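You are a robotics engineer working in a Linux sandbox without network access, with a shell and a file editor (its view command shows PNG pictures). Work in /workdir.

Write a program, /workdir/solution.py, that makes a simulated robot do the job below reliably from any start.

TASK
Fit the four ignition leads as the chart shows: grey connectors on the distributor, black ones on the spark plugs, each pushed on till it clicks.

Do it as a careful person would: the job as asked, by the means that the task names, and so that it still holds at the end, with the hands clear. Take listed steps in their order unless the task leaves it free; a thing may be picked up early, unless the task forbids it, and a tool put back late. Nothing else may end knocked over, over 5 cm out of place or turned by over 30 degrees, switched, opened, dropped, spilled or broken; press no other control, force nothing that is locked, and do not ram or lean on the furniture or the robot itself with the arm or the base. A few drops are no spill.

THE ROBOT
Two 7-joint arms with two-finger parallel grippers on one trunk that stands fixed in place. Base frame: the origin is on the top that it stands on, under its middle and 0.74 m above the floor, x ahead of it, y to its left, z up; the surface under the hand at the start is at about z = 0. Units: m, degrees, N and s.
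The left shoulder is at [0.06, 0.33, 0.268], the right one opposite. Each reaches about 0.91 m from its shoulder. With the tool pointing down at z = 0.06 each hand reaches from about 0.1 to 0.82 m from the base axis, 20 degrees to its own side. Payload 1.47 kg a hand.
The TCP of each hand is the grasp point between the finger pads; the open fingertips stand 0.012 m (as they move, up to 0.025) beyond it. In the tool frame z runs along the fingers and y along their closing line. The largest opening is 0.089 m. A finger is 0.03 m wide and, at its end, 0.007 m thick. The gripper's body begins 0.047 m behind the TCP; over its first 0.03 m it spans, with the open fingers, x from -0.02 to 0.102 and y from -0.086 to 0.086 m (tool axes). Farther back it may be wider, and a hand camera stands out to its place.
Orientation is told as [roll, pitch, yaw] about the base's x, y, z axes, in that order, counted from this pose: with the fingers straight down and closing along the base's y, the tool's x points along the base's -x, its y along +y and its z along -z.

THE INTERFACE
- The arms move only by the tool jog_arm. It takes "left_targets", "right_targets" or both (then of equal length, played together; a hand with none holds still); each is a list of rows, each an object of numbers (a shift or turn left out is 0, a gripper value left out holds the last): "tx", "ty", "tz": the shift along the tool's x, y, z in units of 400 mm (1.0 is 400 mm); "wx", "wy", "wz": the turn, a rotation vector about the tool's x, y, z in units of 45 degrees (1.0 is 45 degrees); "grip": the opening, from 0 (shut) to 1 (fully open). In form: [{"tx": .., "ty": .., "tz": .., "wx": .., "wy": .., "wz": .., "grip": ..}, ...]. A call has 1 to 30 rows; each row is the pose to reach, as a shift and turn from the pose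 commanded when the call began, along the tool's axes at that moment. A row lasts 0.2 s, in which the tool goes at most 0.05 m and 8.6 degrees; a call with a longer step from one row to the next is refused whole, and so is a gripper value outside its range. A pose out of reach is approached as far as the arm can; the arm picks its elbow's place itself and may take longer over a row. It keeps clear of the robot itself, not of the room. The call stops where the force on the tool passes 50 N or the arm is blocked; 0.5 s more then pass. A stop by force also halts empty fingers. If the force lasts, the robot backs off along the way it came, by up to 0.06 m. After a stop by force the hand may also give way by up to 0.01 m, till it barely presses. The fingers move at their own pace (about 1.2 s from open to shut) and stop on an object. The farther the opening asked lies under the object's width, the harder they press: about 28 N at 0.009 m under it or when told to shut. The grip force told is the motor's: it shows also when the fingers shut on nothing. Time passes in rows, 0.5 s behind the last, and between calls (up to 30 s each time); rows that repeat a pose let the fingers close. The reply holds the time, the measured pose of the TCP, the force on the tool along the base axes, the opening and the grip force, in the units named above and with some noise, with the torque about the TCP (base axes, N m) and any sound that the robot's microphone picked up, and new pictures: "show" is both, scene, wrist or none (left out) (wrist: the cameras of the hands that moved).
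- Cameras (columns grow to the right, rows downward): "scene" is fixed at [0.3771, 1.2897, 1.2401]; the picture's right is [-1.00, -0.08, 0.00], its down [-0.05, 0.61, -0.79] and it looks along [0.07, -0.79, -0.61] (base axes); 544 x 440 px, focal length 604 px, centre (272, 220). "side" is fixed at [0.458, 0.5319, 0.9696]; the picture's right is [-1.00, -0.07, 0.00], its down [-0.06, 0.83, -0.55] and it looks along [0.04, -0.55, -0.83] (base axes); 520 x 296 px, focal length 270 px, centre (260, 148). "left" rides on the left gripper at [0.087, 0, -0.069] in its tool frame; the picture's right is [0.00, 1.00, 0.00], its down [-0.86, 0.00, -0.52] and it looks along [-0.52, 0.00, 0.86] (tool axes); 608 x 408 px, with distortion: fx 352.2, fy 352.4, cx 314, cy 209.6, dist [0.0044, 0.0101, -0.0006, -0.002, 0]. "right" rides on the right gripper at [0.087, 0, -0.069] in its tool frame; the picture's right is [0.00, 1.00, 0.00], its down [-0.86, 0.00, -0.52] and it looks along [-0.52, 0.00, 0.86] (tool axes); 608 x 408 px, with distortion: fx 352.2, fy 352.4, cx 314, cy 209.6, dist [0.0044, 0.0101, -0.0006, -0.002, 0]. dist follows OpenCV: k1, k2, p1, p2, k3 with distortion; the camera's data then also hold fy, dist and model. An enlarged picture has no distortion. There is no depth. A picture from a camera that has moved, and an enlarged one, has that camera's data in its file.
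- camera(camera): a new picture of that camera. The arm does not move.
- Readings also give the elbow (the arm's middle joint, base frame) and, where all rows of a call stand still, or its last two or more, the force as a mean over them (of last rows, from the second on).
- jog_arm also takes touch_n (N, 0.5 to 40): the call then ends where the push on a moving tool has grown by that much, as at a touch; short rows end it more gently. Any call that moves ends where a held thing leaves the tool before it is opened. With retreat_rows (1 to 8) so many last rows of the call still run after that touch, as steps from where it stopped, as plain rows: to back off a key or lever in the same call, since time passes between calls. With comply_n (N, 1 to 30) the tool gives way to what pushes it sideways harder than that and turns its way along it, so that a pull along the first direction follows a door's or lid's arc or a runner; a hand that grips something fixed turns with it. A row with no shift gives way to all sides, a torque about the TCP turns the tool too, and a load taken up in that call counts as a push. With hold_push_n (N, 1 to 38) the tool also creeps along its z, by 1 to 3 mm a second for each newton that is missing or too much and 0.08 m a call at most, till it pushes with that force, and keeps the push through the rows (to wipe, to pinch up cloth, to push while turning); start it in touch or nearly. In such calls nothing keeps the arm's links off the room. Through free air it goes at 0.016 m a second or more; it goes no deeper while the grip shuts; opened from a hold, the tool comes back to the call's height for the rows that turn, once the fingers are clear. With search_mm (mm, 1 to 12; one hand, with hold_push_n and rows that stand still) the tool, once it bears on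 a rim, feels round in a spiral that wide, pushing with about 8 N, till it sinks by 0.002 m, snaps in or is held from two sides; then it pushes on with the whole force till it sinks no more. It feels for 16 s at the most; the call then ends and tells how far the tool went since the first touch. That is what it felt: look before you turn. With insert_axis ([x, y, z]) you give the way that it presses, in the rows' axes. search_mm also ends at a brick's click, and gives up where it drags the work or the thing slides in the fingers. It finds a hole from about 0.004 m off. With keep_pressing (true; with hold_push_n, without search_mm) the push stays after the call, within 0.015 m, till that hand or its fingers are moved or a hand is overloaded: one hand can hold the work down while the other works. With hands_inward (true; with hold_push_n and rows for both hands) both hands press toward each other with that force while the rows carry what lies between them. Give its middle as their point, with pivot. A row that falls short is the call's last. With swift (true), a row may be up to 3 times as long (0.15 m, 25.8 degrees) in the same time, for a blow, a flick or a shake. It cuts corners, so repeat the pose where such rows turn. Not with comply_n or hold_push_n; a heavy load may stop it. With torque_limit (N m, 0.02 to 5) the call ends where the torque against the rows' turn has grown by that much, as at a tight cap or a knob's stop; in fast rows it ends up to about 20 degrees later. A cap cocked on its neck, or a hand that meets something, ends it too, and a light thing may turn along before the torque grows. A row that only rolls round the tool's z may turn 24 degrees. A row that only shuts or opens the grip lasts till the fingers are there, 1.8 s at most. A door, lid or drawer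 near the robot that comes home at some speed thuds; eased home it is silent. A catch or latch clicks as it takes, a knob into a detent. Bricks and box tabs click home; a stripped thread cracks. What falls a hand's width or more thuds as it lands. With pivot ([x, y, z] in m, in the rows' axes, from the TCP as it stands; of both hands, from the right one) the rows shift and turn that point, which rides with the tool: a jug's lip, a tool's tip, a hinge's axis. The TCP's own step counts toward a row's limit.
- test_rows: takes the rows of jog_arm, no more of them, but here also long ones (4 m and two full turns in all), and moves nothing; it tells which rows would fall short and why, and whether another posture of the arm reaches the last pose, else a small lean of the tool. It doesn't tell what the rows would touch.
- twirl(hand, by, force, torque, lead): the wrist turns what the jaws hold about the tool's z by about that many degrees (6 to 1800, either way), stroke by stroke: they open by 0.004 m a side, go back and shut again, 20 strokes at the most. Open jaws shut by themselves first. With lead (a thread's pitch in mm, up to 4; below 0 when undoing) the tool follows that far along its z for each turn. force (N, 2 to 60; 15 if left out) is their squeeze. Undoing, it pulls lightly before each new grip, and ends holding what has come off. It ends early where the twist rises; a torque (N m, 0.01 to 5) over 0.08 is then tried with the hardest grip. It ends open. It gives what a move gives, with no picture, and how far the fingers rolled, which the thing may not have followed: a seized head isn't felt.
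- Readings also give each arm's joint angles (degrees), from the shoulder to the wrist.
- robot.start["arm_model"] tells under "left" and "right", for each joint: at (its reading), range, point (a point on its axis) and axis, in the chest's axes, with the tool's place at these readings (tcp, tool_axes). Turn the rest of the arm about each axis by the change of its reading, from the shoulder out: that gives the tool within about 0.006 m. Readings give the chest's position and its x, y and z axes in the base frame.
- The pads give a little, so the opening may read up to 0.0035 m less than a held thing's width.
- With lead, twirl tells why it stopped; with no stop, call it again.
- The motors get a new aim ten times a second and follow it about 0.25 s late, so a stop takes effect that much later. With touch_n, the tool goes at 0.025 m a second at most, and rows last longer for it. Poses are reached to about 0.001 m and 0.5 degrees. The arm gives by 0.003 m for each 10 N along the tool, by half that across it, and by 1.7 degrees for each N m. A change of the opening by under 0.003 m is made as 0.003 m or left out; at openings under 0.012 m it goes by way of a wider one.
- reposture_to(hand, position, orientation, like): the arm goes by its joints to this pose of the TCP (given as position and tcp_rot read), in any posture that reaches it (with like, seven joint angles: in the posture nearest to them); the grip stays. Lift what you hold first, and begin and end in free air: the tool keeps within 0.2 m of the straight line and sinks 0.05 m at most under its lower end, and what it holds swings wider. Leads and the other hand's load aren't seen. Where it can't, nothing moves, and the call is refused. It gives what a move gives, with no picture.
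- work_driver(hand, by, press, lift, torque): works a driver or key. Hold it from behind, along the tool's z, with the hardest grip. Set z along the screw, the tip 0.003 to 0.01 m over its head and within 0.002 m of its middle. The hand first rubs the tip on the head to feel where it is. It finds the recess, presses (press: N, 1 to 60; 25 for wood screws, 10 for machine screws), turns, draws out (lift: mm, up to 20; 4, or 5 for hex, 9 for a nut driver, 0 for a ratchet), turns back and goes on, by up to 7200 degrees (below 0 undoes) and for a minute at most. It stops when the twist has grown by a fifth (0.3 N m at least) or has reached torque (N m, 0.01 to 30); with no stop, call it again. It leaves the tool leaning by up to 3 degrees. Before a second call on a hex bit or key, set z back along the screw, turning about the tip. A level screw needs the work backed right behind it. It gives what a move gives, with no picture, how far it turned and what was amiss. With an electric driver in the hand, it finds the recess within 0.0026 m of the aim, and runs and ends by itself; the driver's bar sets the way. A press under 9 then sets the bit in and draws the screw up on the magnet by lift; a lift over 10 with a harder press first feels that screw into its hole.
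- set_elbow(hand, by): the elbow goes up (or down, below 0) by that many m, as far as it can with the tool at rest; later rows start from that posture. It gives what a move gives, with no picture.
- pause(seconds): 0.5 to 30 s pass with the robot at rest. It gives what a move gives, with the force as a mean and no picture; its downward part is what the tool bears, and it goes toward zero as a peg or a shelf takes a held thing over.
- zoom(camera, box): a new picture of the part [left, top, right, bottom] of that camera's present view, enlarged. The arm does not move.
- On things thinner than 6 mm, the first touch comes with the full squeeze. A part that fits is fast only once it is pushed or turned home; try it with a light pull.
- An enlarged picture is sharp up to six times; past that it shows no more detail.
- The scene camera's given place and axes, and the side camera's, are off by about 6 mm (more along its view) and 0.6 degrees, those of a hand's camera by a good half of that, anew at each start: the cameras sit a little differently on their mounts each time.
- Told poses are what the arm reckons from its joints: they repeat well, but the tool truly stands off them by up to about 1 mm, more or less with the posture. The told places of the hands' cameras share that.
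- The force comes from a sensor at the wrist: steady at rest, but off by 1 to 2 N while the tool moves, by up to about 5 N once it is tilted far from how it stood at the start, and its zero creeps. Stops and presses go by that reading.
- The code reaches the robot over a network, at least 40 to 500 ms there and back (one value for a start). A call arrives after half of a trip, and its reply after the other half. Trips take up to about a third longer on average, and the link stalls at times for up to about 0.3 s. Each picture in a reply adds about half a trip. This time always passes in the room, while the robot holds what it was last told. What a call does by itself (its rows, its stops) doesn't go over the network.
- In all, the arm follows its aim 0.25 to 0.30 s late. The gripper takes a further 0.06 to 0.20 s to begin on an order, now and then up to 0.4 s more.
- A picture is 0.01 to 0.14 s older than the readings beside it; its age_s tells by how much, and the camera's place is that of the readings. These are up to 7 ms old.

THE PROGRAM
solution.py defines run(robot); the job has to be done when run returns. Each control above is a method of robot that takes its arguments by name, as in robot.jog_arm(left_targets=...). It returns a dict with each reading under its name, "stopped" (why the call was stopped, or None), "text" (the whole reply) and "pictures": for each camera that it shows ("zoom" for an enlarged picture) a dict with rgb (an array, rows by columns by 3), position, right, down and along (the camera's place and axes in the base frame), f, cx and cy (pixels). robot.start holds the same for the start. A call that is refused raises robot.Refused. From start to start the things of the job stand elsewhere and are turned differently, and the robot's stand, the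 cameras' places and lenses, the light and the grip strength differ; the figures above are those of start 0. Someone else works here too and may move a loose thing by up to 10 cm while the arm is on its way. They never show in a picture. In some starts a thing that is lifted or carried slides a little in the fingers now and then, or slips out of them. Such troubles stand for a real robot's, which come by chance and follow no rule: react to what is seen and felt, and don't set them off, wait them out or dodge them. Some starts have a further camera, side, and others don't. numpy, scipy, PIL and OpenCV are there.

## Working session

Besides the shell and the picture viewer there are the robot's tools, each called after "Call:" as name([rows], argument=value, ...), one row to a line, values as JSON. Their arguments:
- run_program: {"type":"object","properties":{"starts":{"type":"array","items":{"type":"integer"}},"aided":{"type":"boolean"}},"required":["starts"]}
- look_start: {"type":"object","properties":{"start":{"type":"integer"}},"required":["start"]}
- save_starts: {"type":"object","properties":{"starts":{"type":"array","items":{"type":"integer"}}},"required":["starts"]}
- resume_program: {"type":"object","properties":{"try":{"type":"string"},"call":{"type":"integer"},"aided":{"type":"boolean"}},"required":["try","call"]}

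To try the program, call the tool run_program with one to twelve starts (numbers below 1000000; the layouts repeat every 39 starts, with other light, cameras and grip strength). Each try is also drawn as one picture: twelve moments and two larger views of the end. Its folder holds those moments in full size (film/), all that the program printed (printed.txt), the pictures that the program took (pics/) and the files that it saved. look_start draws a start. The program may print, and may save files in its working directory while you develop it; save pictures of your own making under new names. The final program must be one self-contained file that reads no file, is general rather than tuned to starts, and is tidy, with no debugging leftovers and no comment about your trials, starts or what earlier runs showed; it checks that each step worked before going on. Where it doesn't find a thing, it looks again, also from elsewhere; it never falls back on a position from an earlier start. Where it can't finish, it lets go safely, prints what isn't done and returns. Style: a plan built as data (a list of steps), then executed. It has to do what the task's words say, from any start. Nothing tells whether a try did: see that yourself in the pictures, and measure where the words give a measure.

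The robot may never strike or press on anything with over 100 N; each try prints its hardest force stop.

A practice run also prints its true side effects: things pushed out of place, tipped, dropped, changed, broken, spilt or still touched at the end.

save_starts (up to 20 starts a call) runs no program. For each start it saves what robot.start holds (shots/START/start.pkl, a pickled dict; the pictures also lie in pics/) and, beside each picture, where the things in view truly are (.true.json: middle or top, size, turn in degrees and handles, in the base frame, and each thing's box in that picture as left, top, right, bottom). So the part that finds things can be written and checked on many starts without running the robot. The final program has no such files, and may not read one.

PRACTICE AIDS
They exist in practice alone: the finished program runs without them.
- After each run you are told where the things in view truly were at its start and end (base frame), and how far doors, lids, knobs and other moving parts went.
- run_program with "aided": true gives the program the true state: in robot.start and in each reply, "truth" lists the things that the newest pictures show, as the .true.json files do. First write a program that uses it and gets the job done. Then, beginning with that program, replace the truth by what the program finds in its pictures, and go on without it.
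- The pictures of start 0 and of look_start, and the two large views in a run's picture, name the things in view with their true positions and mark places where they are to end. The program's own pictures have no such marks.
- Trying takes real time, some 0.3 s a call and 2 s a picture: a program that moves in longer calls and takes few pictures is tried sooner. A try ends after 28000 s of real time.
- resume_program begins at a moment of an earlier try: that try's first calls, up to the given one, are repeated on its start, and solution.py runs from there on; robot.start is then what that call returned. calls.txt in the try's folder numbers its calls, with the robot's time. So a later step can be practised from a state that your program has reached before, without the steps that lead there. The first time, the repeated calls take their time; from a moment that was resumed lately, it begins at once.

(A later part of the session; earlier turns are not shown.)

```bash
cd /workdir && sed -n 1,300p parts/50_job.py
```

```text
# ---------------------------------------------------------------- the job

KINDS = {"right": GREY, "left": BLACK}  # the connector that each hand fits
HANDS = {GREY: "right", BLACK: "left"}
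OTHER = {"right": "left", "left": "right"}
SIDES = {"right": -1, "left": 1}
# How the fingers sit on a thing, the openings that then read, and the depths between which it bears a push.
Grip = namedtuple("Grip", "tilt depth along widths depths")
GRIPS = {GREY: Grip(20, 0.0175, 0.004, (0.0162, 0.0225), (0.016, 0.0238)),
         BLACK: Grip(8, 0.009, 0.003, (0.0142, 0.0195), (0.004, 0.017)),
         CABLE: Grip(0, 0.014, 0, (0.003, 0.0095), None)}
# A way to take a lead up; one that is not `handy` only serves to lay it down in a better place.
Grasp = namedtuple("Grasp", "cost hand spot roll opening handy")
TIPS = {GREY: TOWERS, BLACK: PLUGS}
SEATED = {GREY: 0.0135, BLACK: 0.027}  # how far the mouth goes past the tip of its tower or plug
ROLLS = {("right", GREY, 2): 12, ("left", BLACK, 1): -36, ("left", BLACK, 2): -25, ("left", BLACK, 3): -15}  # of the hand
ASIDES = 0.001 * np.array([(0, 0), (0, 0), (0, -3), (0, 3), (3, 0), (-3, 0), (0, -6), (0, 6)])  # where pushes are tried
CRUISE = 0.3  # the hands pass over the engine at this height

# Hand poses for the first look round: place, heading, tilt.
LOOKOUTS = [{"left": ((0.42, 0.2, 0.4), 70, 10), "right": ((0.52, -0.22, 0.41), 15, -5)},
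            {"left": ((0.42, 0.4, 0.4), 40, 0), "right": ((0.5, -0.05, 0.42), 40, -10)},
            {"left": ((0.5, 0.15, 0.4), 20, -10), "right": ((0.45, -0.4, 0.42), -20, -10)}]
# Close views of the engine: target (n, u, z), heading from n, elevation, roll.
SURVEYS = {"right": [((-0.06, 0, 0.13), 0, 38, 0), ((-0.06, -0.02, 0.13), -35, 42, 0), ((-0.06, 0.02, 0.13), 35, 42, 0)],
           "left": [((-0.06, 0.03, 0.13), 25, 45, -10), ((-0.06, 0.03, 0.12), 55, 42, 0), ((-0.06, 0.03, 0.13), 0, 48, -35)]}
CHECKS = [((-0.05, 0, 0.13), heading, elevation, roll)
          for heading, elevation, roll in ((0, 45, 0), (-30, 45, 0), (30, 45, 0), (-15, 60, 10), (20, 60, -10), (60, 45, 0))]
# The places (n, u, z) round which leads are looked for, and the elevations and rolls from which each is seen.
STATIONS = [(-0.13, 0.32, 0), (-0.1, -0.35, 0), (0.02, 0, 0), (-0.15, 0, 0.12), (-0.3, 0, 0),
            (-0.06, -0.55, 0), (-0.02, 0.45, 0), (-0.3, 0.22, 0)]
SLANTS = [(60, 0), (82, 14), (82, -14)]


def grip_pose(spot, roll=0.0, side=UP):
    """The tool pose that grips a connector or piece of cable, with the fingers just off the bench if it lies there."""
    grip = GRIPS[spot.kind]
    axes = tool_axes(spot.axis, roll, grip.tilt, side)
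    place = spot.centre - axes[:, 2] * grip.depth + spot.axis * grip.along
    half = spot.kind.radius + 0.012
    lowest = min((place + axes @ (x, y, 0.025))[2] for x in (-0.015, 0.015) for y in (-half, half))
    return place + UP * max(0, 0.0008 - lowest), axes


def raised(pose, by):
    return pose[0] + by * UP, pose[1]


def at_least(pose, height):
    return raised(pose, max(0, height - pose[0][2]))


def drawn_back(pose, by):
    return pose[0] - by * pose[1][:, 2], pose[1]


class Job:
    def __init__(self, robot):
        self.robot, self.rig = robot, Rig(robot)
        self.attempt = 0  # how often the present step has failed
        self.rough, self.first_looks = None, []
        self.engines = {}  # each arm reckons its poses a little differently
        self.optics = {"left": (), "right": ()}  # the true mount and the bench's tones for each hand's camera
        self.holds = {}  # what each hand holds, in the tool's axes
        self.fitted = {}  # by kind and number, for each connector that is on: whether it has clicked
        self.stations, self.tried = list(STATIONS), []  # where to look for leads, and where they were reached for

    # ---- moving and looking

    def look(self, camera):
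        return Picture(self.robot.camera(camera=camera)["pictures"][camera], *self.optics.get(camera, ()))

    def check_holds(self):
        """Raises Trouble if the fingers' opening shows that what they held is gone."""
        if self.holds and self.rig.reply["stopped"]:
            self.rig.reply = self.robot.pause(seconds=1.0)
        for hand, hold in list(self.holds.items()):
            width = self.rig.width(hand)
            if width < GRIPS[hold.kind].widths[0] * 0.7:
                self.holds[hand] = Connector(CABLE, 0.015 * Z, N, 0)
                if width < 0.002:
                    del self.holds[hand]
                raise Trouble(f"the {hold.kind.name} slipped out of the {hand} hand")

    def move(self, routes, **options):
        arrived = self.rig.move(routes, **options)
        reason = self.rig.reply["stopped"] or "out of reach"
        self.check_holds()
        if not arrived:
            raise Trouble(f"the {' and '.join(routes)} hand did not get there: {reason}")

    def go(self, hand, *route, **options):
        self.move({hand: route}, **options)

    def fly(self, hand, pose):
        """Goes through free air by the joints, or in a straight line where that is refused."""
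        try:
            self.rig.unwind(hand, *pose)
        except self.robot.Refused:
            self.rig.go(hand, pose)

    def travel(self, hand, pose):
        """Takes an empty hand to a pose by way of the free air over the engine."""
        if self.rig.aim[hand][0][2] < CRUISE:
            self.rig.go(hand, at_least(self.rig.aim[hand], CRUISE))
        self.fly(hand, at_least(pose, CRUISE))
        return self.rig.go(hand, pose, settle=1)

    def park(self, hand, wide=False):
        """Takes an empty hand out of the way; swung wide, the left arm leaves room round its own base."""
        if hand == "right":
            home = self.rough(-0.07, -0.23, 0.33), tool_axes(self.rough.n)
        elif wide:
            home = np.array([-0.03, 0.75, 0.35]), tool_axes(level(100))
        else:
            home = np.array([0.42, 0.42, 0.35]), tool_axes(level(0))
        if hand not in self.holds and not self.rig.is_at(hand, *home):
            self.travel(hand, home)

    def carry(self, hand, centre, axis, roll=0.0):
        """The tool pose that puts what the hand holds at this place, with its axis this way."""
        hold = self.holds[hand]
        axes = tool_axes(axis, roll) @ tool_axes(hold.axis, side=-UP).T
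        return centre - axes @ hold.centre, axes

    def note_hold(self, hand, thing):
        place, axes = self.rig.pose(hand)
        self.holds[hand] = thing._replace(centre=axes.T @ (thing.centre - place) * [1, 0, 1],
                                          axis=unit(axes.T @ thing.axis * [1, 0, 1]))

    def held(self, hand):
        (place, axes), hold = self.rig.pose(hand), self.holds[hand]
        return hold._replace(centre=place + axes @ hold.centre, axis=axes @ hold.axis)

    def close_on(self, hand, spot, opening):
        width = self.rig.grip(hand, 0)
        low, high = GRIPS[spot.kind].widths
        if not low < width < high:
            self.let_go(hand, opening)
            raise Trouble(f"the {hand} fingers stopped at {width * 1000:.0f} mm, which is not the {spot.kind.name}'s width")
        self.note_hold(hand, spot)

    def let_go(self, hand, opening):
        """Opens the fingers and draws them away; a loose lead needs a wide opening, or it twists and wedges in them."""
        self.holds.pop(hand, None)
        self.rig.grip(hand, opening)
        self.rig.go(hand, drawn_back(self.rig.aim[hand], 0.045), step=0.01, touch_n=6)

    # ---- finding the engine

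    def find_engine(self):
        self.rig.move({hand: [at_least(pose, 0.41)] for hand, pose in self.rig.aim.items()})
        for hand, (place, heading, tilt) in LOOKOUTS[self.attempt % len(LOOKOUTS)].items():
            self.fly(hand, (np.array(place), tool_axes(level(heading), 0, tilt)))
        looks = {camera: self.look(camera) for camera in self.robot.start["pictures"]}
        self.first_looks += looks.values()
        self.rough, score = sight_engine(self.first_looks)
        if score < 1.0:
            raise Trouble("the engine was not seen")
        self.park("left")
        self.survey("right", looks["right"], self.rough, 0.02)
        self.rough = self.engines["right"]
        self.survey("left", looks["left"], self.rough, 0.001)

    def views(self, hand, engine, stations, distance=0.26):
        """Pictures from these stations, one at a time."""
        for index, (target, heading, elevation, roll) in enumerate(stations):
            pose = look_pose(engine(target), distance, engine.heading + heading, elevation, roll)
            if index:
                self.rig.go(hand, pose, settle=2)
            else:
                self.travel(hand, pose)
            yield self.look(hand)

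    def survey(self, hand, first_look, rough, doubt):
        """Measures the engine's place and the camera's mount from several sides."""
        pictures = list(self.views(hand, rough, SURVEYS[hand]))
        engine, mount, marks = adjust(pictures + [first_look], rough, doubt)
        self.park(hand)
        if marks < 15:
            raise Trouble(f"the {hand} camera found only {marks} of the engine's marks")
        self.engines[hand], self.optics[hand] = engine, (mount, bench_round(engine, pictures))

    # ---- taking a lead from the bench

    def scan(self, target, reach):
        """Looks down at a place from three sides: the pictures, and the loose connectors near it, grey ones first."""
        heading = (0, -20, 20)[self.attempt % 3]
        distance = 0.41 - np.clip(target[2], 0, 0.1)
        pictures = list(self.views("right", self.rough, [(target, heading, *slant) for slant in SLANTS], distance))
        return pictures, [connector for kind in (GREY, BLACK)
                          for connector in find_connectors(pictures, kind, self.rough(target), reach)
                          if all(np.linalg.norm(connector.centre - self.seat(*end).centre) > 0.02 for end in self.fitted)]

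    def grasps(self, pictures, connector):
        """The ways to grip this connector or its cable with room for the fingers."""
        messes, reds = ([(picture, tone(picture)) for picture in pictures] for tone in (clutter, redness))
        cable = trace_cable(pictures, connector, 0.24)
        spots = [(0, connector)] + [(0.005 * index, Connector(CABLE, cable[index], unit(cable[index + 3] - cable[index - 3]), 1))
                                    for index in range(5, len(cable) - 3, 2)]
        for length, spot in spots:
            for roll in (0, 10, -10) + (30, -30, 60, -60, 90, -90) * int(spot.centre[2] > 0.025):
                axes = grip_pose(spot, roll)[1]
                room, doubt = room_beside(messes, spot, axes), 0
                if room < 0.0105:  # where the bench is not the background, only other cables can be told
                    room, doubt = min(room_beside(reds, spot, axes), 0.012), 7
                if room < 0.0105:
                    continue
                cost = (doubt + 3 * (spot.kind is CABLE) + 15 * length + 50 * max(0, 0.016 - room) + 1 - connector.score
                        + abs(roll) / 30 + 4 * (1 + axes[2, 2]) + 2 * sum(np.linalg.norm(spot.centre - tried) < 0.025 for tried in self.tried))
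                opening = 2 * (spot.kind.radius + min(room - 0.008, 0.007))
                for hand in ["right", "left"][:1 + (self.rough.local(spot.centre)[1] > 0.17)]:
                    handy = connector.kind is KINDS[hand] and length < 0.12
                    yield Grasp(cost + 7 * (hand == "left") + 8 * (not handy), hand, spot, roll, opening, handy)

    def first_feasible(self, grasps, most):
        """The best of these grasps, up to a cost, that keeps off the engine and is in reach; takes those it tests off the list."""
        grasps.sort(key=lambda grasp: grasp.cost)
        while grasps and grasps[0].cost < most:
            grasp = grasps.pop(0)
            pose = grip_pose(grasp.spot, grasp.roll)
            near = drawn_back(pose, 0.06)
            way = [raised(near, by) for by in np.arange(0, 0.25, 0.02)] + [drawn_back(pose, by) for by in (0.04, 0.02)]
            if is_clear(self.rough, way + [pose] * int(grasp.spot.centre[2] < 0.17), grasp.opening):
                self.park(OTHER[grasp.hand], wide=True)
                if grasp.hand == "left":
                    self.park("left")
                if self.rig.reaches(grasp.hand, at_least(near, 0.22), near, pose):
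                    return grasp
        return None

    def choose_grasp(self):
        """Looks over the bench, piece by piece, till it sees a lead that a hand can grip."""
        self.park("left", wide=True)
        self.rig.grip("right", FULL_OPENING)
        grasps, looked_at = [], []
        for station in list(self.stations):
            for connector in self.scan(station, 0.3)[1]:
                if all(np.linalg.norm(connector.centre - place) > 0.07 for place in looked_at):
                    looked_at.append(connector.centre)
                    pictures, connectors = self.scan(self.rough.local(connector.centre), 0.11)
                    grasps += [grasp for connector in connectors for grasp in self.grasps(pictures, connector)]
                    if grasp := self.first_feasible(grasps, 3):
                        return grasp
            if grasp := self.first_feasible(grasps, 7):
                return grasp
            self.stations.append(self.stations.pop(0))
        if grasp := self.first_feasible(grasps, 30):
            return grasp
        raise Trouble("no lead that a hand can grip was seen on the bench")

    @staticmethod
    def confirm(spot, picture):
        """The thing to grip as a last look from close by shows it."""
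        across = np.linalg.svd([UP if spot.centre[2] < 0.03 else spot.centre - picture.place])[2][[1, 2, 0]]
        if spot.kind is CABLE:
            shifts = np.linspace(-0.004, 0.004, 17)[:, None] * picture.axes[:, 0]
            points = spot.centre + shifts[:, None] + np.linspace(-0.012, 0.012, 7)[:, None] * spot.axis
            fits = sample(redness(picture), picture.project(points)).mean(1)
            spot = spot._replace(centre=spot.centre + np.average(shifts, 0, fits ** 4 + 1e-6), score=fits.max() - 0.2)
        else:
            spot = Matcher(spot.kind, [picture]).refine(spot.centre, spot.axis, 0.002 * across[:2], 0.08 * across[2:])
        if spot.score < 0.45:
            raise Trouble("the lead no longer lies where it was seen")
        return spot

    def pick(self):
        """Lifts a lead off the bench."""
        _, hand, spot, roll, opening, handy = self.choose_grasp()
        self.tried.append(spot.centre)
        self.rig.grip(hand, opening)
        near = drawn_back(grip_pose(spot, roll), 0.06)
        self.travel(hand, raised(near, 0.06))
        self.go(hand, near, step=0.02, settle=1, touch_n=8)
        spot = self.confirm(spot, self.look(hand))
        pose = grip_pose(spot, roll)
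        self.rig.go(hand, drawn_back(pose, 0.02), pose, step=0.003, touch_n=5)
        if (spot.centre - self.rig.pose(hand)[0]) @ pose[1][:, 2] > 0.025:
            self.rig.go(hand, near, step=0.01)
            raise Trouble("the fingers met something on their way down")
        self.close_on(hand, spot, opening)
        self.go(hand, near, raised(near, 0.06), step=0.01, touch_n=15)
        if not handy:
            self.lay_down()

    def bring_over(self, hand, place, axis):
        """Takes a hanging lead to a place on the engine's left, high enough to pass over it."""
        engine = self.rough
        n, u, z = engine.local(self.held(hand).centre)
        route = []
        if u < -0.17:
            n, u, route = -0.1, -0.3, [(-0.15, -0.24, 0.43, engine.heading, 40), (-0.17, 0.15, 0.44, 20, 40)]
        elif u < 0.2:
            route = [(min(n, -0.02), u, 0.43, engine.heading, 40), (-0.05, 0.28, 0.43, 10, 30)]
        if z < 0.28:
            self.rig.go(hand, self.carry(hand, engine(n, u, 0.3), pitched(engine.heading, 30)), step=0.02, touch_n=15)
            if self.rig.reply["stopped"]:
                self.check_holds()
```

```bash
cd /workdir && sed -n 300,580p parts/50_job.py
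```

```text
                self.check_holds()
                raise Trouble("the lead is caught")
        for centre, towards in [(engine(*stop[:3]), pitched(*stop[3:])) for stop in route] + [(place, axis)]:
            self.check_holds()
            pose = self.carry(hand, centre, towards)
            self.rig.go(hand, pose, step=0.02)
            self.check_holds()
            self.fly(hand, pose)

    def lay_down(self):
        """Puts what the hands hold on the bench beside the engine."""
        if len(self.holds) == 2:
            self.let_go("left", FULL_OPENING)
        for hand in list(self.holds):
            self.park(OTHER[hand], wide=True)
            self.bring_over(hand, self.rough(-0.04, 0.29, 0.33), self.rough.n)
            self.rig.go(hand, self.carry(hand, self.rough(-0.04, 0.29, 0.16), self.rough.n, 20 * SIDES[hand]),
                        self.carry(hand, self.rough(-0.13, 0.3, 0.025), self.rough.n), step=0.02, touch_n=5)
            self.let_go(hand, 0.06)

    # ---- taking the other end in the air

    def see_hanging(self, hand, spot, side):
        pictures = []
        for swing in (25, -25, 0):
            axes = tool_axes(pitched(side + swing + 180, 70), 0, 10, level(side + swing))
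            self.rig.go(hand, drawn_back((spot, axes), 0.14), settle=2)
            self.check_holds()
            pictures.append(self.look(hand))
        for connector in find_connectors(pictures[::-1], KINDS[hand], spot, 0.13, 0.09):
            return connector
        raise Trouble(f"the hanging {KINDS[hand].name} was not seen")

    def take(self, hand):
        """Takes this hand's connector while the lead hangs from the other hand."""
        holder, side = OTHER[hand], -10 + 90 * SIDES[hand]
        spot = self.rough(0.01, 0.3, 0.22 if hand == "left" else 0.25)
        self.park(hand, wide=True)
        self.bring_over(holder, spot - 0.076 * level(-10) - 0.05 * level(side) + 0.183 * UP, pitched(-10, 20))
        self.park(hand)
        self.rig.grip(hand, 0.05)
        connector = self.see_hanging(hand, spot, side)
        if np.linalg.norm(connector.centre - spot) > 0.04:
            place, axes = self.rig.aim[holder]
            self.go(holder, (place + spot - connector.centre, axes), step=0.005, settle=10)
            connector = self.see_hanging(hand, spot, side)
        for swing in (0, -20, 20, -40, 40):
            towards = level(side + swing) + 0.3 * UP
            pose = grip_pose(connector, 0, towards)
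            if is_clear(self.rough, [pose, drawn_back(pose, 0.06)], 0.05) and self.rig.reaches(hand, drawn_back(pose, 0.1), pose):
                break
        else:
            raise Trouble("the hanging connector is out of reach")
        self.go(hand, drawn_back(pose, 0.1), drawn_back(pose, 0.05), step=0.025, settle=2)
        try:
            connector = self.confirm(connector, self.look(hand))
            self.go(hand, grip_pose(connector, 0, towards), step=0.012)
            self.close_on(hand, connector, FULL_OPENING)
        except Trouble:
            self.rig.go(hand, drawn_back(pose, 0.14), step=0.02, touch_n=6)
            raise

    def side_by_side(self):
        """Turns both hands upright, with the lead between them beside the engine."""
        engine = self.rough
        self.move({"right": [self.carry("right", engine(-0.01, 0.12, 0.32), pitched(engine.heading - 15, 15), 10)],
                   "left": [self.carry("left", engine(0.03, 0.28, 0.3), engine.n, -15)]}, step=0.015, swing=4, settle=2)

    def holds_well(self, hand):
        """Looks at how a connector sits in the fingers: whether it sits well enough to be pushed on."""
        if self.holds[hand].kind is CABLE:
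            return False
        now = find_held(self.look(hand), self.held(hand), self.rig.pose(hand)[1][:, 1])
        if now is None:
            return False
        self.note_hold(hand, now)
        hold, grip = self.holds[hand], GRIPS[now.kind]
        tilt = np.degrees(np.arctan2(-hold.axis[2], hold.axis[0]))
        return grip.depths[0] < hold.centre[2] < grip.depths[1] and abs(hold.centre[0] + grip.along) < 0.008 and abs(tilt - grip.tilt) < 12

    def hold_both_ends(self):
        """Ends with the grey connector of a lead in the right hand and its black one in the left."""
        for _ in range(10):
            if not self.holds:
                self.pick()
            elif len(self.holds) == 1:
                self.take(OTHER[next(iter(self.holds))])
            else:
                self.side_by_side()
                poor = next((hand for hand in self.holds if not self.holds_well(hand)), None)
                if not poor:
                    return
                self.let_go(poor, FULL_OPENING)
        raise Trouble("the lead could not be taken by both connectors")

    # ---- pushing a connector on

    def seat(self, kind, number, hand="right", gap=None):
        """A connector as it sits on its tower or plug, or with its mouth this far before the tip."""
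        engine, gap = self.engines[hand], -SEATED[kind] if gap is None else gap
        return Connector(kind, engine(TIPS[kind][number] + (kind.half + gap) * N), engine.n, 1)

    def facing(self, hand, number, gap, aside=(0, 0), pitch=0):
        """The tool pose that holds the hand's connector this far before its tip, and aside by (u, z)."""
        engine, kind = self.engines[hand], self.holds[hand].kind
        centre = self.seat(kind, number, hand, gap).centre + engine.axes @ (0, *aside)
        return self.carry(hand, centre, pitched(engine.heading, pitch), ROLLS.get((hand, kind, number), 0))

    def push(self, hand, number, patient):
        """Pushes the held connector on from where it is, giving way sideways, and notes it as fitted if it is on."""
        kind, outward = self.holds[hand].kind, self.engines[hand].n
        place, wanted = self.rig.aim[hand]
        unloaded, axes, force = self.rig.force(hand), wanted, np.zeros(3)
        for _ in range(50):
            pushing = force @ outward
            place = place - outward * (0.003 if pushing < 12 else 0.002) + 0.0002 * (force - pushing * outward)
            self.rig.go(hand, (place, axes), settle=2)
            if "snap" in self.rig.reply["text"]:
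                self.fitted[kind, number] = True
                break
            stopped = self.rig.reply["stopped"]
            self.check_holds()
            force, (here, lean) = self.rig.force(hand) - unloaded, self.rig.pose(hand)
            to_go = (self.held(hand).centre - self.seat(kind, number, hand).centre) @ outward
            if stopped or force @ outward > 42 or (here - place) @ outward > 0.025:
                if kind is BLACK and to_go < 0.0095:
                    self.fitted[kind, number] = False
                break
            if to_go < -0.01 or force @ outward > 20 and to_go > 0.0105 and not patient:
                break
            axes = Rotation.from_rotvec(0.7 * turn_between(lean, wanted), degrees=True).as_matrix() @ axes
        self.rig.go(hand, self.rig.pose(hand))
        return (kind, number) in self.fitted

    def withdraw(self, hand, number, on):
        """Leaves the tower or plug: without the connector if it is on, else with it."""
        if on or hand not in self.holds or self.holds[hand].kind is CABLE:
            self.let_go(hand, 0.028)
        else:
            self.rig.go(hand, self.facing(hand, number, 0.016), step=0.004)
        self.rig.go(hand, at_least(self.rig.aim[hand], 0.22), step=0.02, touch_n=6)

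    def plug_in(self, hand, number):
        """Pushes the held connector onto its tower or plug, and lets go."""
        name, on = self.holds[hand].kind.name, False
        try:
            for trial, aside in enumerate(ASIDES):
                self.go(hand, self.facing(hand, number, 0.014), step=0.01, settle=1)
                if not self.holds_well(hand):
                    raise Trouble(f"the {name} has shifted in the fingers")
                self.go(hand, self.facing(hand, number, 0.012, aside), self.facing(hand, number, 0.005, aside), step=0.01, settle=2)
                if on := self.push(hand, number, patient=trial in (1, 6, 7)):
                    return
            raise Trouble(f"the {name} did not go on")
        finally:
            self.withdraw(hand, number, on)

    def regrip(self, kind, number):
        """Grips with the right hand a connector that sits on the engine; False if it is not there."""
        self.park("left")
        connector = self.sight(kind, [number])[number]
        if connector:
            pose = grip_pose(connector, ROLLS.get(("right", kind, number), 0))
            self.rig.grip("right", 0.03)
            self.travel("right", at_least(drawn_back(pose, 0.04), 0.21))
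            self.go("right", drawn_back(pose, 0.04), pose, step=0.01, settle=2, touch_n=8)
            self.close_on("right", connector, 0.03)
        return bool(connector)

    def press_home(self, kind, number):
        """Finishes a push with the right arm, which is the stiffer one along the plugs."""
        if not self.regrip(kind, number):
            del self.fitted[kind, number]
            raise Trouble(f"the {kind.name} has come off")
        try:
            self.push("right", number, patient=True)
        finally:
            self.withdraw("right", number, True)
            self.park("right")
        if not self.fitted[kind, number]:
            raise Trouble(f"the {kind.name} did not click")

    def unplug_grey(self, number):
        """Pulls a grey connector off again, so that its lead can be taken up anew."""
        if "left" in self.holds:
            self.go("left", self.waiting(number), step=0.015)
        if self.regrip(GREY, number):
            self.withdraw("right", number, False)
        del self.fitted[GREY, number]

    def waiting(self, number, rise=0.0):
        """Where the left hand holds the black connector while the grey one goes on."""
        return self.carry("left", self.rough(0.06, TOWERS[number][1] + 0.18, 0.22 + rise), self.rough.n, -20)

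    def fit_grey(self, number):
        if self.attempt % 4 == 3:
            self.lay_down()
        self.hold_both_ends()
        above = self.facing("right", number, 0.02, (0, 0.21 - TOWERS[number][2]), 10)
        self.move({"right": [above, self.facing("right", number, 0.022)],
                   "left": [self.waiting(number, 0.03), self.waiting(number)]}, step=0.015)
        self.plug_in("right", number)
        self.park("right")

    def fit_black(self, number):
        if (BLACK, number) not in self.fitted:
            if (GREY, number) in self.fitted and not ("left" in self.holds and self.holds_well("left")):
                self.unplug_grey(number)
            if (GREY, number) not in self.fitted:
                self.fit_grey(number)
            self.go("left", self.facing("left", number, 0.022, (0, 0.04), 5), step=0.015)
            self.plug_in("left", number)
        if not self.fitted[BLACK, number]:
            self.press_home(BLACK, number)
        self.tried.clear()

    # ---- checking

    def sight(self, kind, numbers):
        """Looks at these towers or plugs: the connector that sits on each, or None."""
        seen = dict.fromkeys(numbers)
        engine, offsets = self.engines["right"], np.arange(-0.003, SEATED[kind], 0.0005)[:, None]
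        for picture in self.views("right", engine, CHECKS):
            matcher = Matcher(kind, [picture])
            for number in numbers:
                centres = self.seat(kind, number).centre + offsets * engine.n
                scores = matcher.fine(centres, np.tile(engine.n, (len(centres), 1)))
                if scores.max() > (seen[number].score if seen[number] else 0.45):
                    seen[number] = Connector(kind, centres[np.argmax(scores)], engine.n, scores.max())
            if all(connector and connector.score > 0.7 for connector in seen.values()):
                break
        return seen

    def check(self, kind):
        """Looks whether all four connectors of a kind still sit home, and pushes home any that stands out."""
        self.park("left")
        self.rig.grip("right", FULL_OPENING)
        seen = self.sight(kind, list(TIPS[kind]))
        self.park("right")
        for number, connector in seen.items():
            if connector is None:
                raise Trouble(f"{kind.name} {number} is not seen in its place")
            if (connector.centre - self.seat(kind, number).centre) @ connector.axis > 0.0035:
                self.fitted[kind, number] = False
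                self.press_home(kind, number)

    def stand_clear(self):
        try:
            self.lay_down()
            for hand in OTHER if self.rough else ():
                self.park(hand)
        except (Trouble, self.robot.Refused) as trouble:
            print(f"standing clear: {trouble}")


# The lowest tower comes first, so that no fitted lead is in the fingers' way.
PLAN = [("find the engine", Job.find_engine, ()),
        ("grey connector on tower 4", Job.fit_grey, (4,)), ("black connector on plug 4", Job.fit_black, (4,)),
        ("grey connector on tower 3", Job.fit_grey, (3,)), ("black connector on plug 3", Job.fit_black, (3,)),
        ("grey connector on tower 2", Job.fit_grey, (2,)), ("black connector on plug 2", Job.fit_black, (2,)),
        ("grey connector on tower 1", Job.fit_grey, (1,)), ("black connector on plug 1", Job.fit_black, (1,)),
        ("check the grey connectors", Job.check, (GREY,)), ("check the black connectors", Job.check, (BLACK,))]
ATTEMPTS = 10


def run(robot):
    job = Job(robot)
    for index, (name, action, arguments) in enumerate(PLAN):
        for job.attempt in range(ATTEMPTS):
            try:
                action(job, *arguments)
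                break
            except (Trouble, robot.Refused) as trouble:
                print(f"{name}: {trouble}")
        else:
            job.stand_clear()
            print("Not done:", "; ".join(step[0] for step in PLAN[index:]))
            return
    print("All four leads are fitted.")
```

```bash
cd /workdir && cat parts/90_dev.py; cat dev.py; cat x5.py; cat res.py; cat lg.sh; nproc
```

```text
# ======== DEV ONLY
import json as _json, pickle as _pickle
np.set_printoptions(precision=3,suppress=True,linewidth=200)
_D=dict(n=0,truth=[],f=None,pics=[],job=None,clock=0,snaps={})
def _snap(j): return dict(holds={h:(c.kind.name,c.centre,c.axis) for h,c in j.holds.items()},fitted={(k.name,n):v for (k,n),v in j.fitted.items()},stations=list(j.stations),tried=list(j.tried),aim=dict(j.rig.aim))
def _log(*a):
    if _D['f'] is None: _D['f']=open('log.txt','w')
    _D['f'].write(f"[{_D['n']} {_D['clock']:.0f}s] "+' '.join(map(str,a))+'\n'); _D['f'].flush()
def _taxis(t): return level(t['yaw']-90)*np.sin(np.radians(t['tilt']))+UP*np.cos(np.radians(t['tilt']))
def _err(m,tool=None):
    if m is None: return 'none'
    T=[t for t in _D['truth'] if 'conn' in t['name'] and m.kind.name in t['name']]
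    s=f"{m.kind.name} {m.score:.2f} at {_D['job'].rough.local(m.centre)}"
    if not T: return s
    t=min(T,key=lambda t:np.linalg.norm(t['centre']-m.centre)); d=(m.centre-t['centre'])*1000; a=_taxis(t); a=a*np.sign(a@m.axis)
    s+=f" err {np.linalg.norm(d):.1f}mm {np.degrees(np.arccos(min(1,a@m.axis))):.1f}deg"
    mouth=d-1000*m.kind.half*(m.axis-a)
    return s+f" mouth along {mouth@a:.1f} across {np.linalg.norm(mouth-a*(mouth@a)):.1f} z {mouth[2]:.1f}"
class _Spy:
    def __init__(s,r): s.r=r; s.start=r.start; s.Refused=r.Refused
    def __getattr__(s,k):
        f=getattr(s.r,k)
        def g(**kw):
            if _D['job']: _D['snaps'][_D['n']]=_snap(_D['job'])
            _D['n']+=1
            try: r=f(**kw)
            except s.Refused as e: _log('REFUSED',k,e); raise
            _D['clock']=r.get('clock',_D['clock'])
            if r.get('pictures'): _D['truth']=r.get('truth') or []; _D['pics'].append((_D['n'],kw,_D['truth'],{h:(r.get(h+'_position'),r.get(h+'_tcp_rot')) for h in OTHER}))
            L=[l[:150] for l in r['text'].split('\n') if 'short by' in l or 'heard' in l]
            if k=='test_rows': L=[l[:100] for l in L]
            if r.get('stopped') or L: _log('   ',k,r.get('stopped'),L[:2],*([r.get(h+'_joint angles') for h in OTHER] if 'short by' in r['text'] and k=='jog_arm' else []))
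            return r
        return g
def _wrap(name,after):
    f=getattr(Job,name); static=isinstance(Job.__dict__[name],staticmethod)
    def g(self,*a,**k):
        try: out=f(*a,**k) if static else f(self,*a,**k)
        except Trouble as e: _log(name,'TROUBLE',e); raise
        after(self,out,*a); return out
    setattr(Job,name,g)
_hs=lambda j,h:f"{h} hold {j.holds[h].centre*1000} pitch {np.degrees(np.arctan2(-j.holds[h].axis[2],j.holds[h].axis[0])):.1f} w {j.rig.width(h)}"
_wrap('survey',lambda j,o,h,*a:_log('survey',h,j.engines[h].origin,round(j.engines[h].heading,2),j.optics[h]))
_wrap('first_feasible',lambda j,o,gs,most:(o or gs) and _log('grasp',most,len(gs),o and (round(float(o.cost),2),o.hand,o.roll,round(float(o.opening),4),o.handy,_err(o.spot)) or round(float(gs[0].cost),1)))
_wrap('scan',lambda j,o,t,r:_log('scan',np.round(t,2),' | '.join(_err(c).split(' mouth')[0].replace(' connector','') for c in o[1])))
_wrap('confirm',lambda j,o,*a:_log('confirm',_err(o)))
_wrap('close_on',lambda j,o,h,*a:_log('closed',_hs(j,h)))
_wrap('see_hanging',lambda j,o,h,s,*a:_log('hanging',_err(o),'off',(o.centre-s)*1000,'axis',o.axis))
_wrap('holds_well',lambda j,o,h:_log('inhand',o,_hs(j,h),_err(j.held(h))))
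for _n in('pick','take','plug_in','unplug_grey','regrip'): _wrap(_n,lambda *a:None)
_wrap('let_go',lambda j,o,h,*a:_log('let go',h))
_wrap('lay_down',lambda j,o:_log('laid down'))
_wrap('bring_over',lambda j,o,h,*a:_log('presented',h,j.rig.reply[h+'_joint angles']))
_wrap('sight',lambda j,o,k,*a:_log('sight',k.name,{n:c and (round(float(c.score),2),round(float((c.centre-j.seat(k,n).centre)@c.axis*1000),1)) for n,c in o.items()}))
_push=Job.push
def _dev_push(j,hand,number,patient):
    go=j.rig.go; L=[]; f0=j.rig.force(hand); kind=j.holds[hand].kind; n=j.engines[hand].n; tip=j.seat(kind,number,hand,0).centre
    def spy(*a,**k):
        o=go(*a,**k); f=j.rig.force(hand)-f0
        if f@n>3 and hand in j.holds: L.append(f"{(tip-j.held(hand).centre)@n*1000:.1f}:{f@n:.0f},{f@j.rough.u:.0f},{f[2]:.0f}")
        return o
    j.rig.go=spy
    try: o=_push(j,hand,number,patient)
    finally: del j.rig.go
    _log('PUSH',hand,number,j.fitted.get((kind,number)),' '.join(L if len(L)<9 else L[:3]+['..']+L[-5:])); return o
Job.push=_dev_push
_init=Job.__init__
def _dev_init(j,r): _init(j,r); _D['job']=j
Job.__init__=_dev_init
_run=run
def print(*a): _log('PRINT',*a); _D['last']=a; _D['np']=_D.get('np',0)+1
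def run(robot):
    import builtins
    try: _run(_Spy(robot))
    finally:
        j=_D['job']; builtins.print(str(_D.get('last'))[:90],_D.get('np',0)-1)
        _pickle.dump(dict(snaps=_D['snaps'],arm=robot.start.get('arm_model'),pics=_D['pics'],optics=j.optics,engines={h:(*e.origin,e.heading) for h,e in j.engines.items()}),open('dev.pkl','wb'))

def _restore(robot,S):
    K={k.name:k for k in (GREY,BLACK,CABLE)}; spy=_Spy(robot); spy.start=dict(robot.start,arm_model=S['arm']); _D['n']=S['n']
    if 'left_position' not in spy.start: spy.start.update(robot.pause(seconds=.5)); _D['n']+=1
    j=Job(spy); j.optics=S['optics']; j.engines={h:Frame(*v) for h,v in S['engines'].items()}; j.rough=j.engines['right']
    if S.get('snap'):
        j.holds={h:Connector(K[k],c,a,1) for h,(k,c,a) in S['snap']['holds'].items()}; j.fitted={(K[k],n):v for (k,n),v in S['snap']['fitted'].items()}; j.stations=S['snap']['stations']; j.tried=S['snap']['tried']; j.rig.aim=S['snap']['aim']
    return j
def _steps(j,plan):
    for name,action,arguments in plan:
        for j.attempt in range(ATTEMPTS):
            try: action(j,*arguments); break
            except (Trouble,j.robot.Refused) as t: print(name,t)
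        else: return print('Not done',name)
    print('done')
import glob,json,sys,os,time
from PIL import Image
for f in sorted(glob.glob('/workdir/parts/[1-5]*.py')): exec(open(f).read())
np.set_printoptions(precision=3,suppress=True,linewidth=170)
def npz(path):
    d=np.load(path,allow_pickle=True); return {k:(d[k] if d[k].ndim else d[k].item()) for k in d.files}
def taxis(t): return level(t['yaw']-90)*np.sin(np.radians(t['tilt']))+UP*np.cos(np.radians(t['tilt']))
def grid(ims,cols,out='v/a.png'):
    H=max(i.shape[0] for i in ims);W=max(i.shape[1] for i in ims)
    ims=[np.pad(i if i.ndim==3 else np.dstack([i]*3),((0,H-i.shape[0]),(0,W-i.shape[1]),(0,0))) for i in ims]
    while len(ims)%cols: ims.append(ims[0]*0)
    Image.fromarray(np.vstack([np.hstack(ims[k:k+cols]) for k in range(0,len(ims),cols)]).astype(np.uint8)).save(out)
RUNS=sorted(glob.glob('/workdir/runs/017_*'))
import pickle
class Run:
    def __init__(s,pat):
        s.d=sorted(glob.glob('/workdir/runs/'+pat))[-1]; s.D=pickle.load(open(s.d+'/dev.pkl','rb')); s.P={p[0]:p for p in s.D['pics']}
        s.E={h:Frame(*v) for h,v in s.D['engines'].items()}
    def pic(s,n):
        F=sorted((f for f in glob.glob(s.d+'/pics/*.png') if '/000_' not in f),key=lambda f:int(os.path.basename(f).split('_')[0])); f=F[sorted(s.P).index(n)]; c=json.load(open(f[:-3]+'json')); c['rgb']=np.array(Image.open(f).convert('RGB'))
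        return Picture(c,*s.D['optics'].get(f.split('_')[-1][:-4],()))
    def truth(s,n,kind=''): return [t for t in s.P[n][2] if 'conn' in t['name'] and kind in t['name']]
    def pose(s,n,h):
        p,A=s.pic(n).told; al=unit(CAMERA_SIGHT); C=np.column_stack([[0,1,0],np.cross(al,[0,1,0]),al]); ax=A@C.T; return p-ax@CAMERA_PLACE,ax
def draw(p,m,held=False,half=70,k=3,im=None):
    M=Matcher(m.kind,[p]); q=placer(p,m.centre[None],m.axis[None])(M.outline)[0]; c=p.project(m.centre).round().astype(int)
    o=cv2.getRectSubPix(p.rgb,(2*half+1,2*half+1),(float(c[0]),float(c[1]))); o=cv2.resize((255*(o/255.)**.7).astype(np.uint8),None,fx=k,fy=k,interpolation=cv2.INTER_CUBIC)
    for x in (q-c+half+.5)*k-.5: cv2.circle(o,tuple(x.round().astype(int)),1,(0,255,0),-1)
    return o
def trial(j,h,num,aside,kp,ki,wig):
    E=j.engines[h]; K=j.holds[h].kind; tip=j.seat(K,num,h,0).centre; out=E.n
    j.go(h,j.facing(h,num,.012,aside),j.facing(h,num,.005,aside),step=.01,settle=2)
    place,wanted=j.rig.aim[h]; f0=j.rig.force(h); axes=wanted; f=np.zeros(3); drift=np.zeros(3); L=[]; last=-9; stuck=False; top=0
    for _ in range(30):
        p=f@out; lat=f-p*out
        drift=(drift+ki*lat)*(p>2)
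        place=place-out*(.003 if p<12 else .002)+kp*lat+drift
        route=[(place+wig*v,axes) for v in (E.u,E.u,UP,UP,-E.u,-E.u,-UP,-UP)] if wig and stuck else []
        j.rig.go(h,*route,(place,axes),settle=2)
        f=j.rig.force(h)-f0; here,lean=j.rig.pose(h); d=(tip-j.held(h).centre)@out*1000
        stuck=d-last<1 and f@out>4; last=d
        if d>18 or f@out>20: break
        top=max(top,f@out)
        if f@out>3: L.append(f"{d:.1f}:{f@out:.0f},{f@E.u:.0f},{f[2]:.0f}")
        axes=Rotation.from_rotvec(0.7*turn_between(lean,wanted),degrees=True).as_matrix()@axes
    j.rig.go(h,j.rig.pose(h)); j.go(h,j.facing(h,num,.014),step=.005)
    _log((np.array(aside)*1000),kp,ki,wig,'END',round(d,1),'top',round(top),' '.join(L))
def exp(j):
    for aside in ((0,0),(.0025,0),(0,.0025),(-.0025,0),(0,-.0025)):
        for v in ((.0002,0,0),(.0003,.00015,0),(.0003,.00015,.002)):
            trial(j,'left',1,aside,*v)
    j.holds_well('left')
import sys,pickle,glob,base64,os
run,n,script=sys.argv[1],int(sys.argv[2]),sys.argv[3]
D=pickle.load(open(f'runs/{run}/dev.pkl','rb'))
S=dict(n=n,optics=D['optics'],engines=D['engines'],snap=D.get('snaps',{}).get(n),arm=D.get('arm') or pickle.load(open('shots/0/start.pkl','rb'))['arm_model'])
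src=''.join(open(f).read() for f in sorted(glob.glob('parts/*.py')))+open(script).read()+f'''
_entry=run
def _run(robot):
    import base64
    exp(_restore(robot.r,_pickle.loads(base64.b64decode({base64.b64encode(pickle.dumps(S))!r}))))
'''
open('solution.py','w').write(src); compile(src,'s','exec')
#!/bin/bash
# lg.sh run [from [to]]
awk -v a=${2:-0} -v b=${3:-99999} '{n=substr($1,2)+0; if(n>=a&&n<=b)print}' runs/$1/log.txt | grep -v "'heard: snap'\]$" | sed -e 's/mouth along.* z [-0-9.]*//' -e 's/np.float64//g' | cut -c1-${W:-190}
2
```

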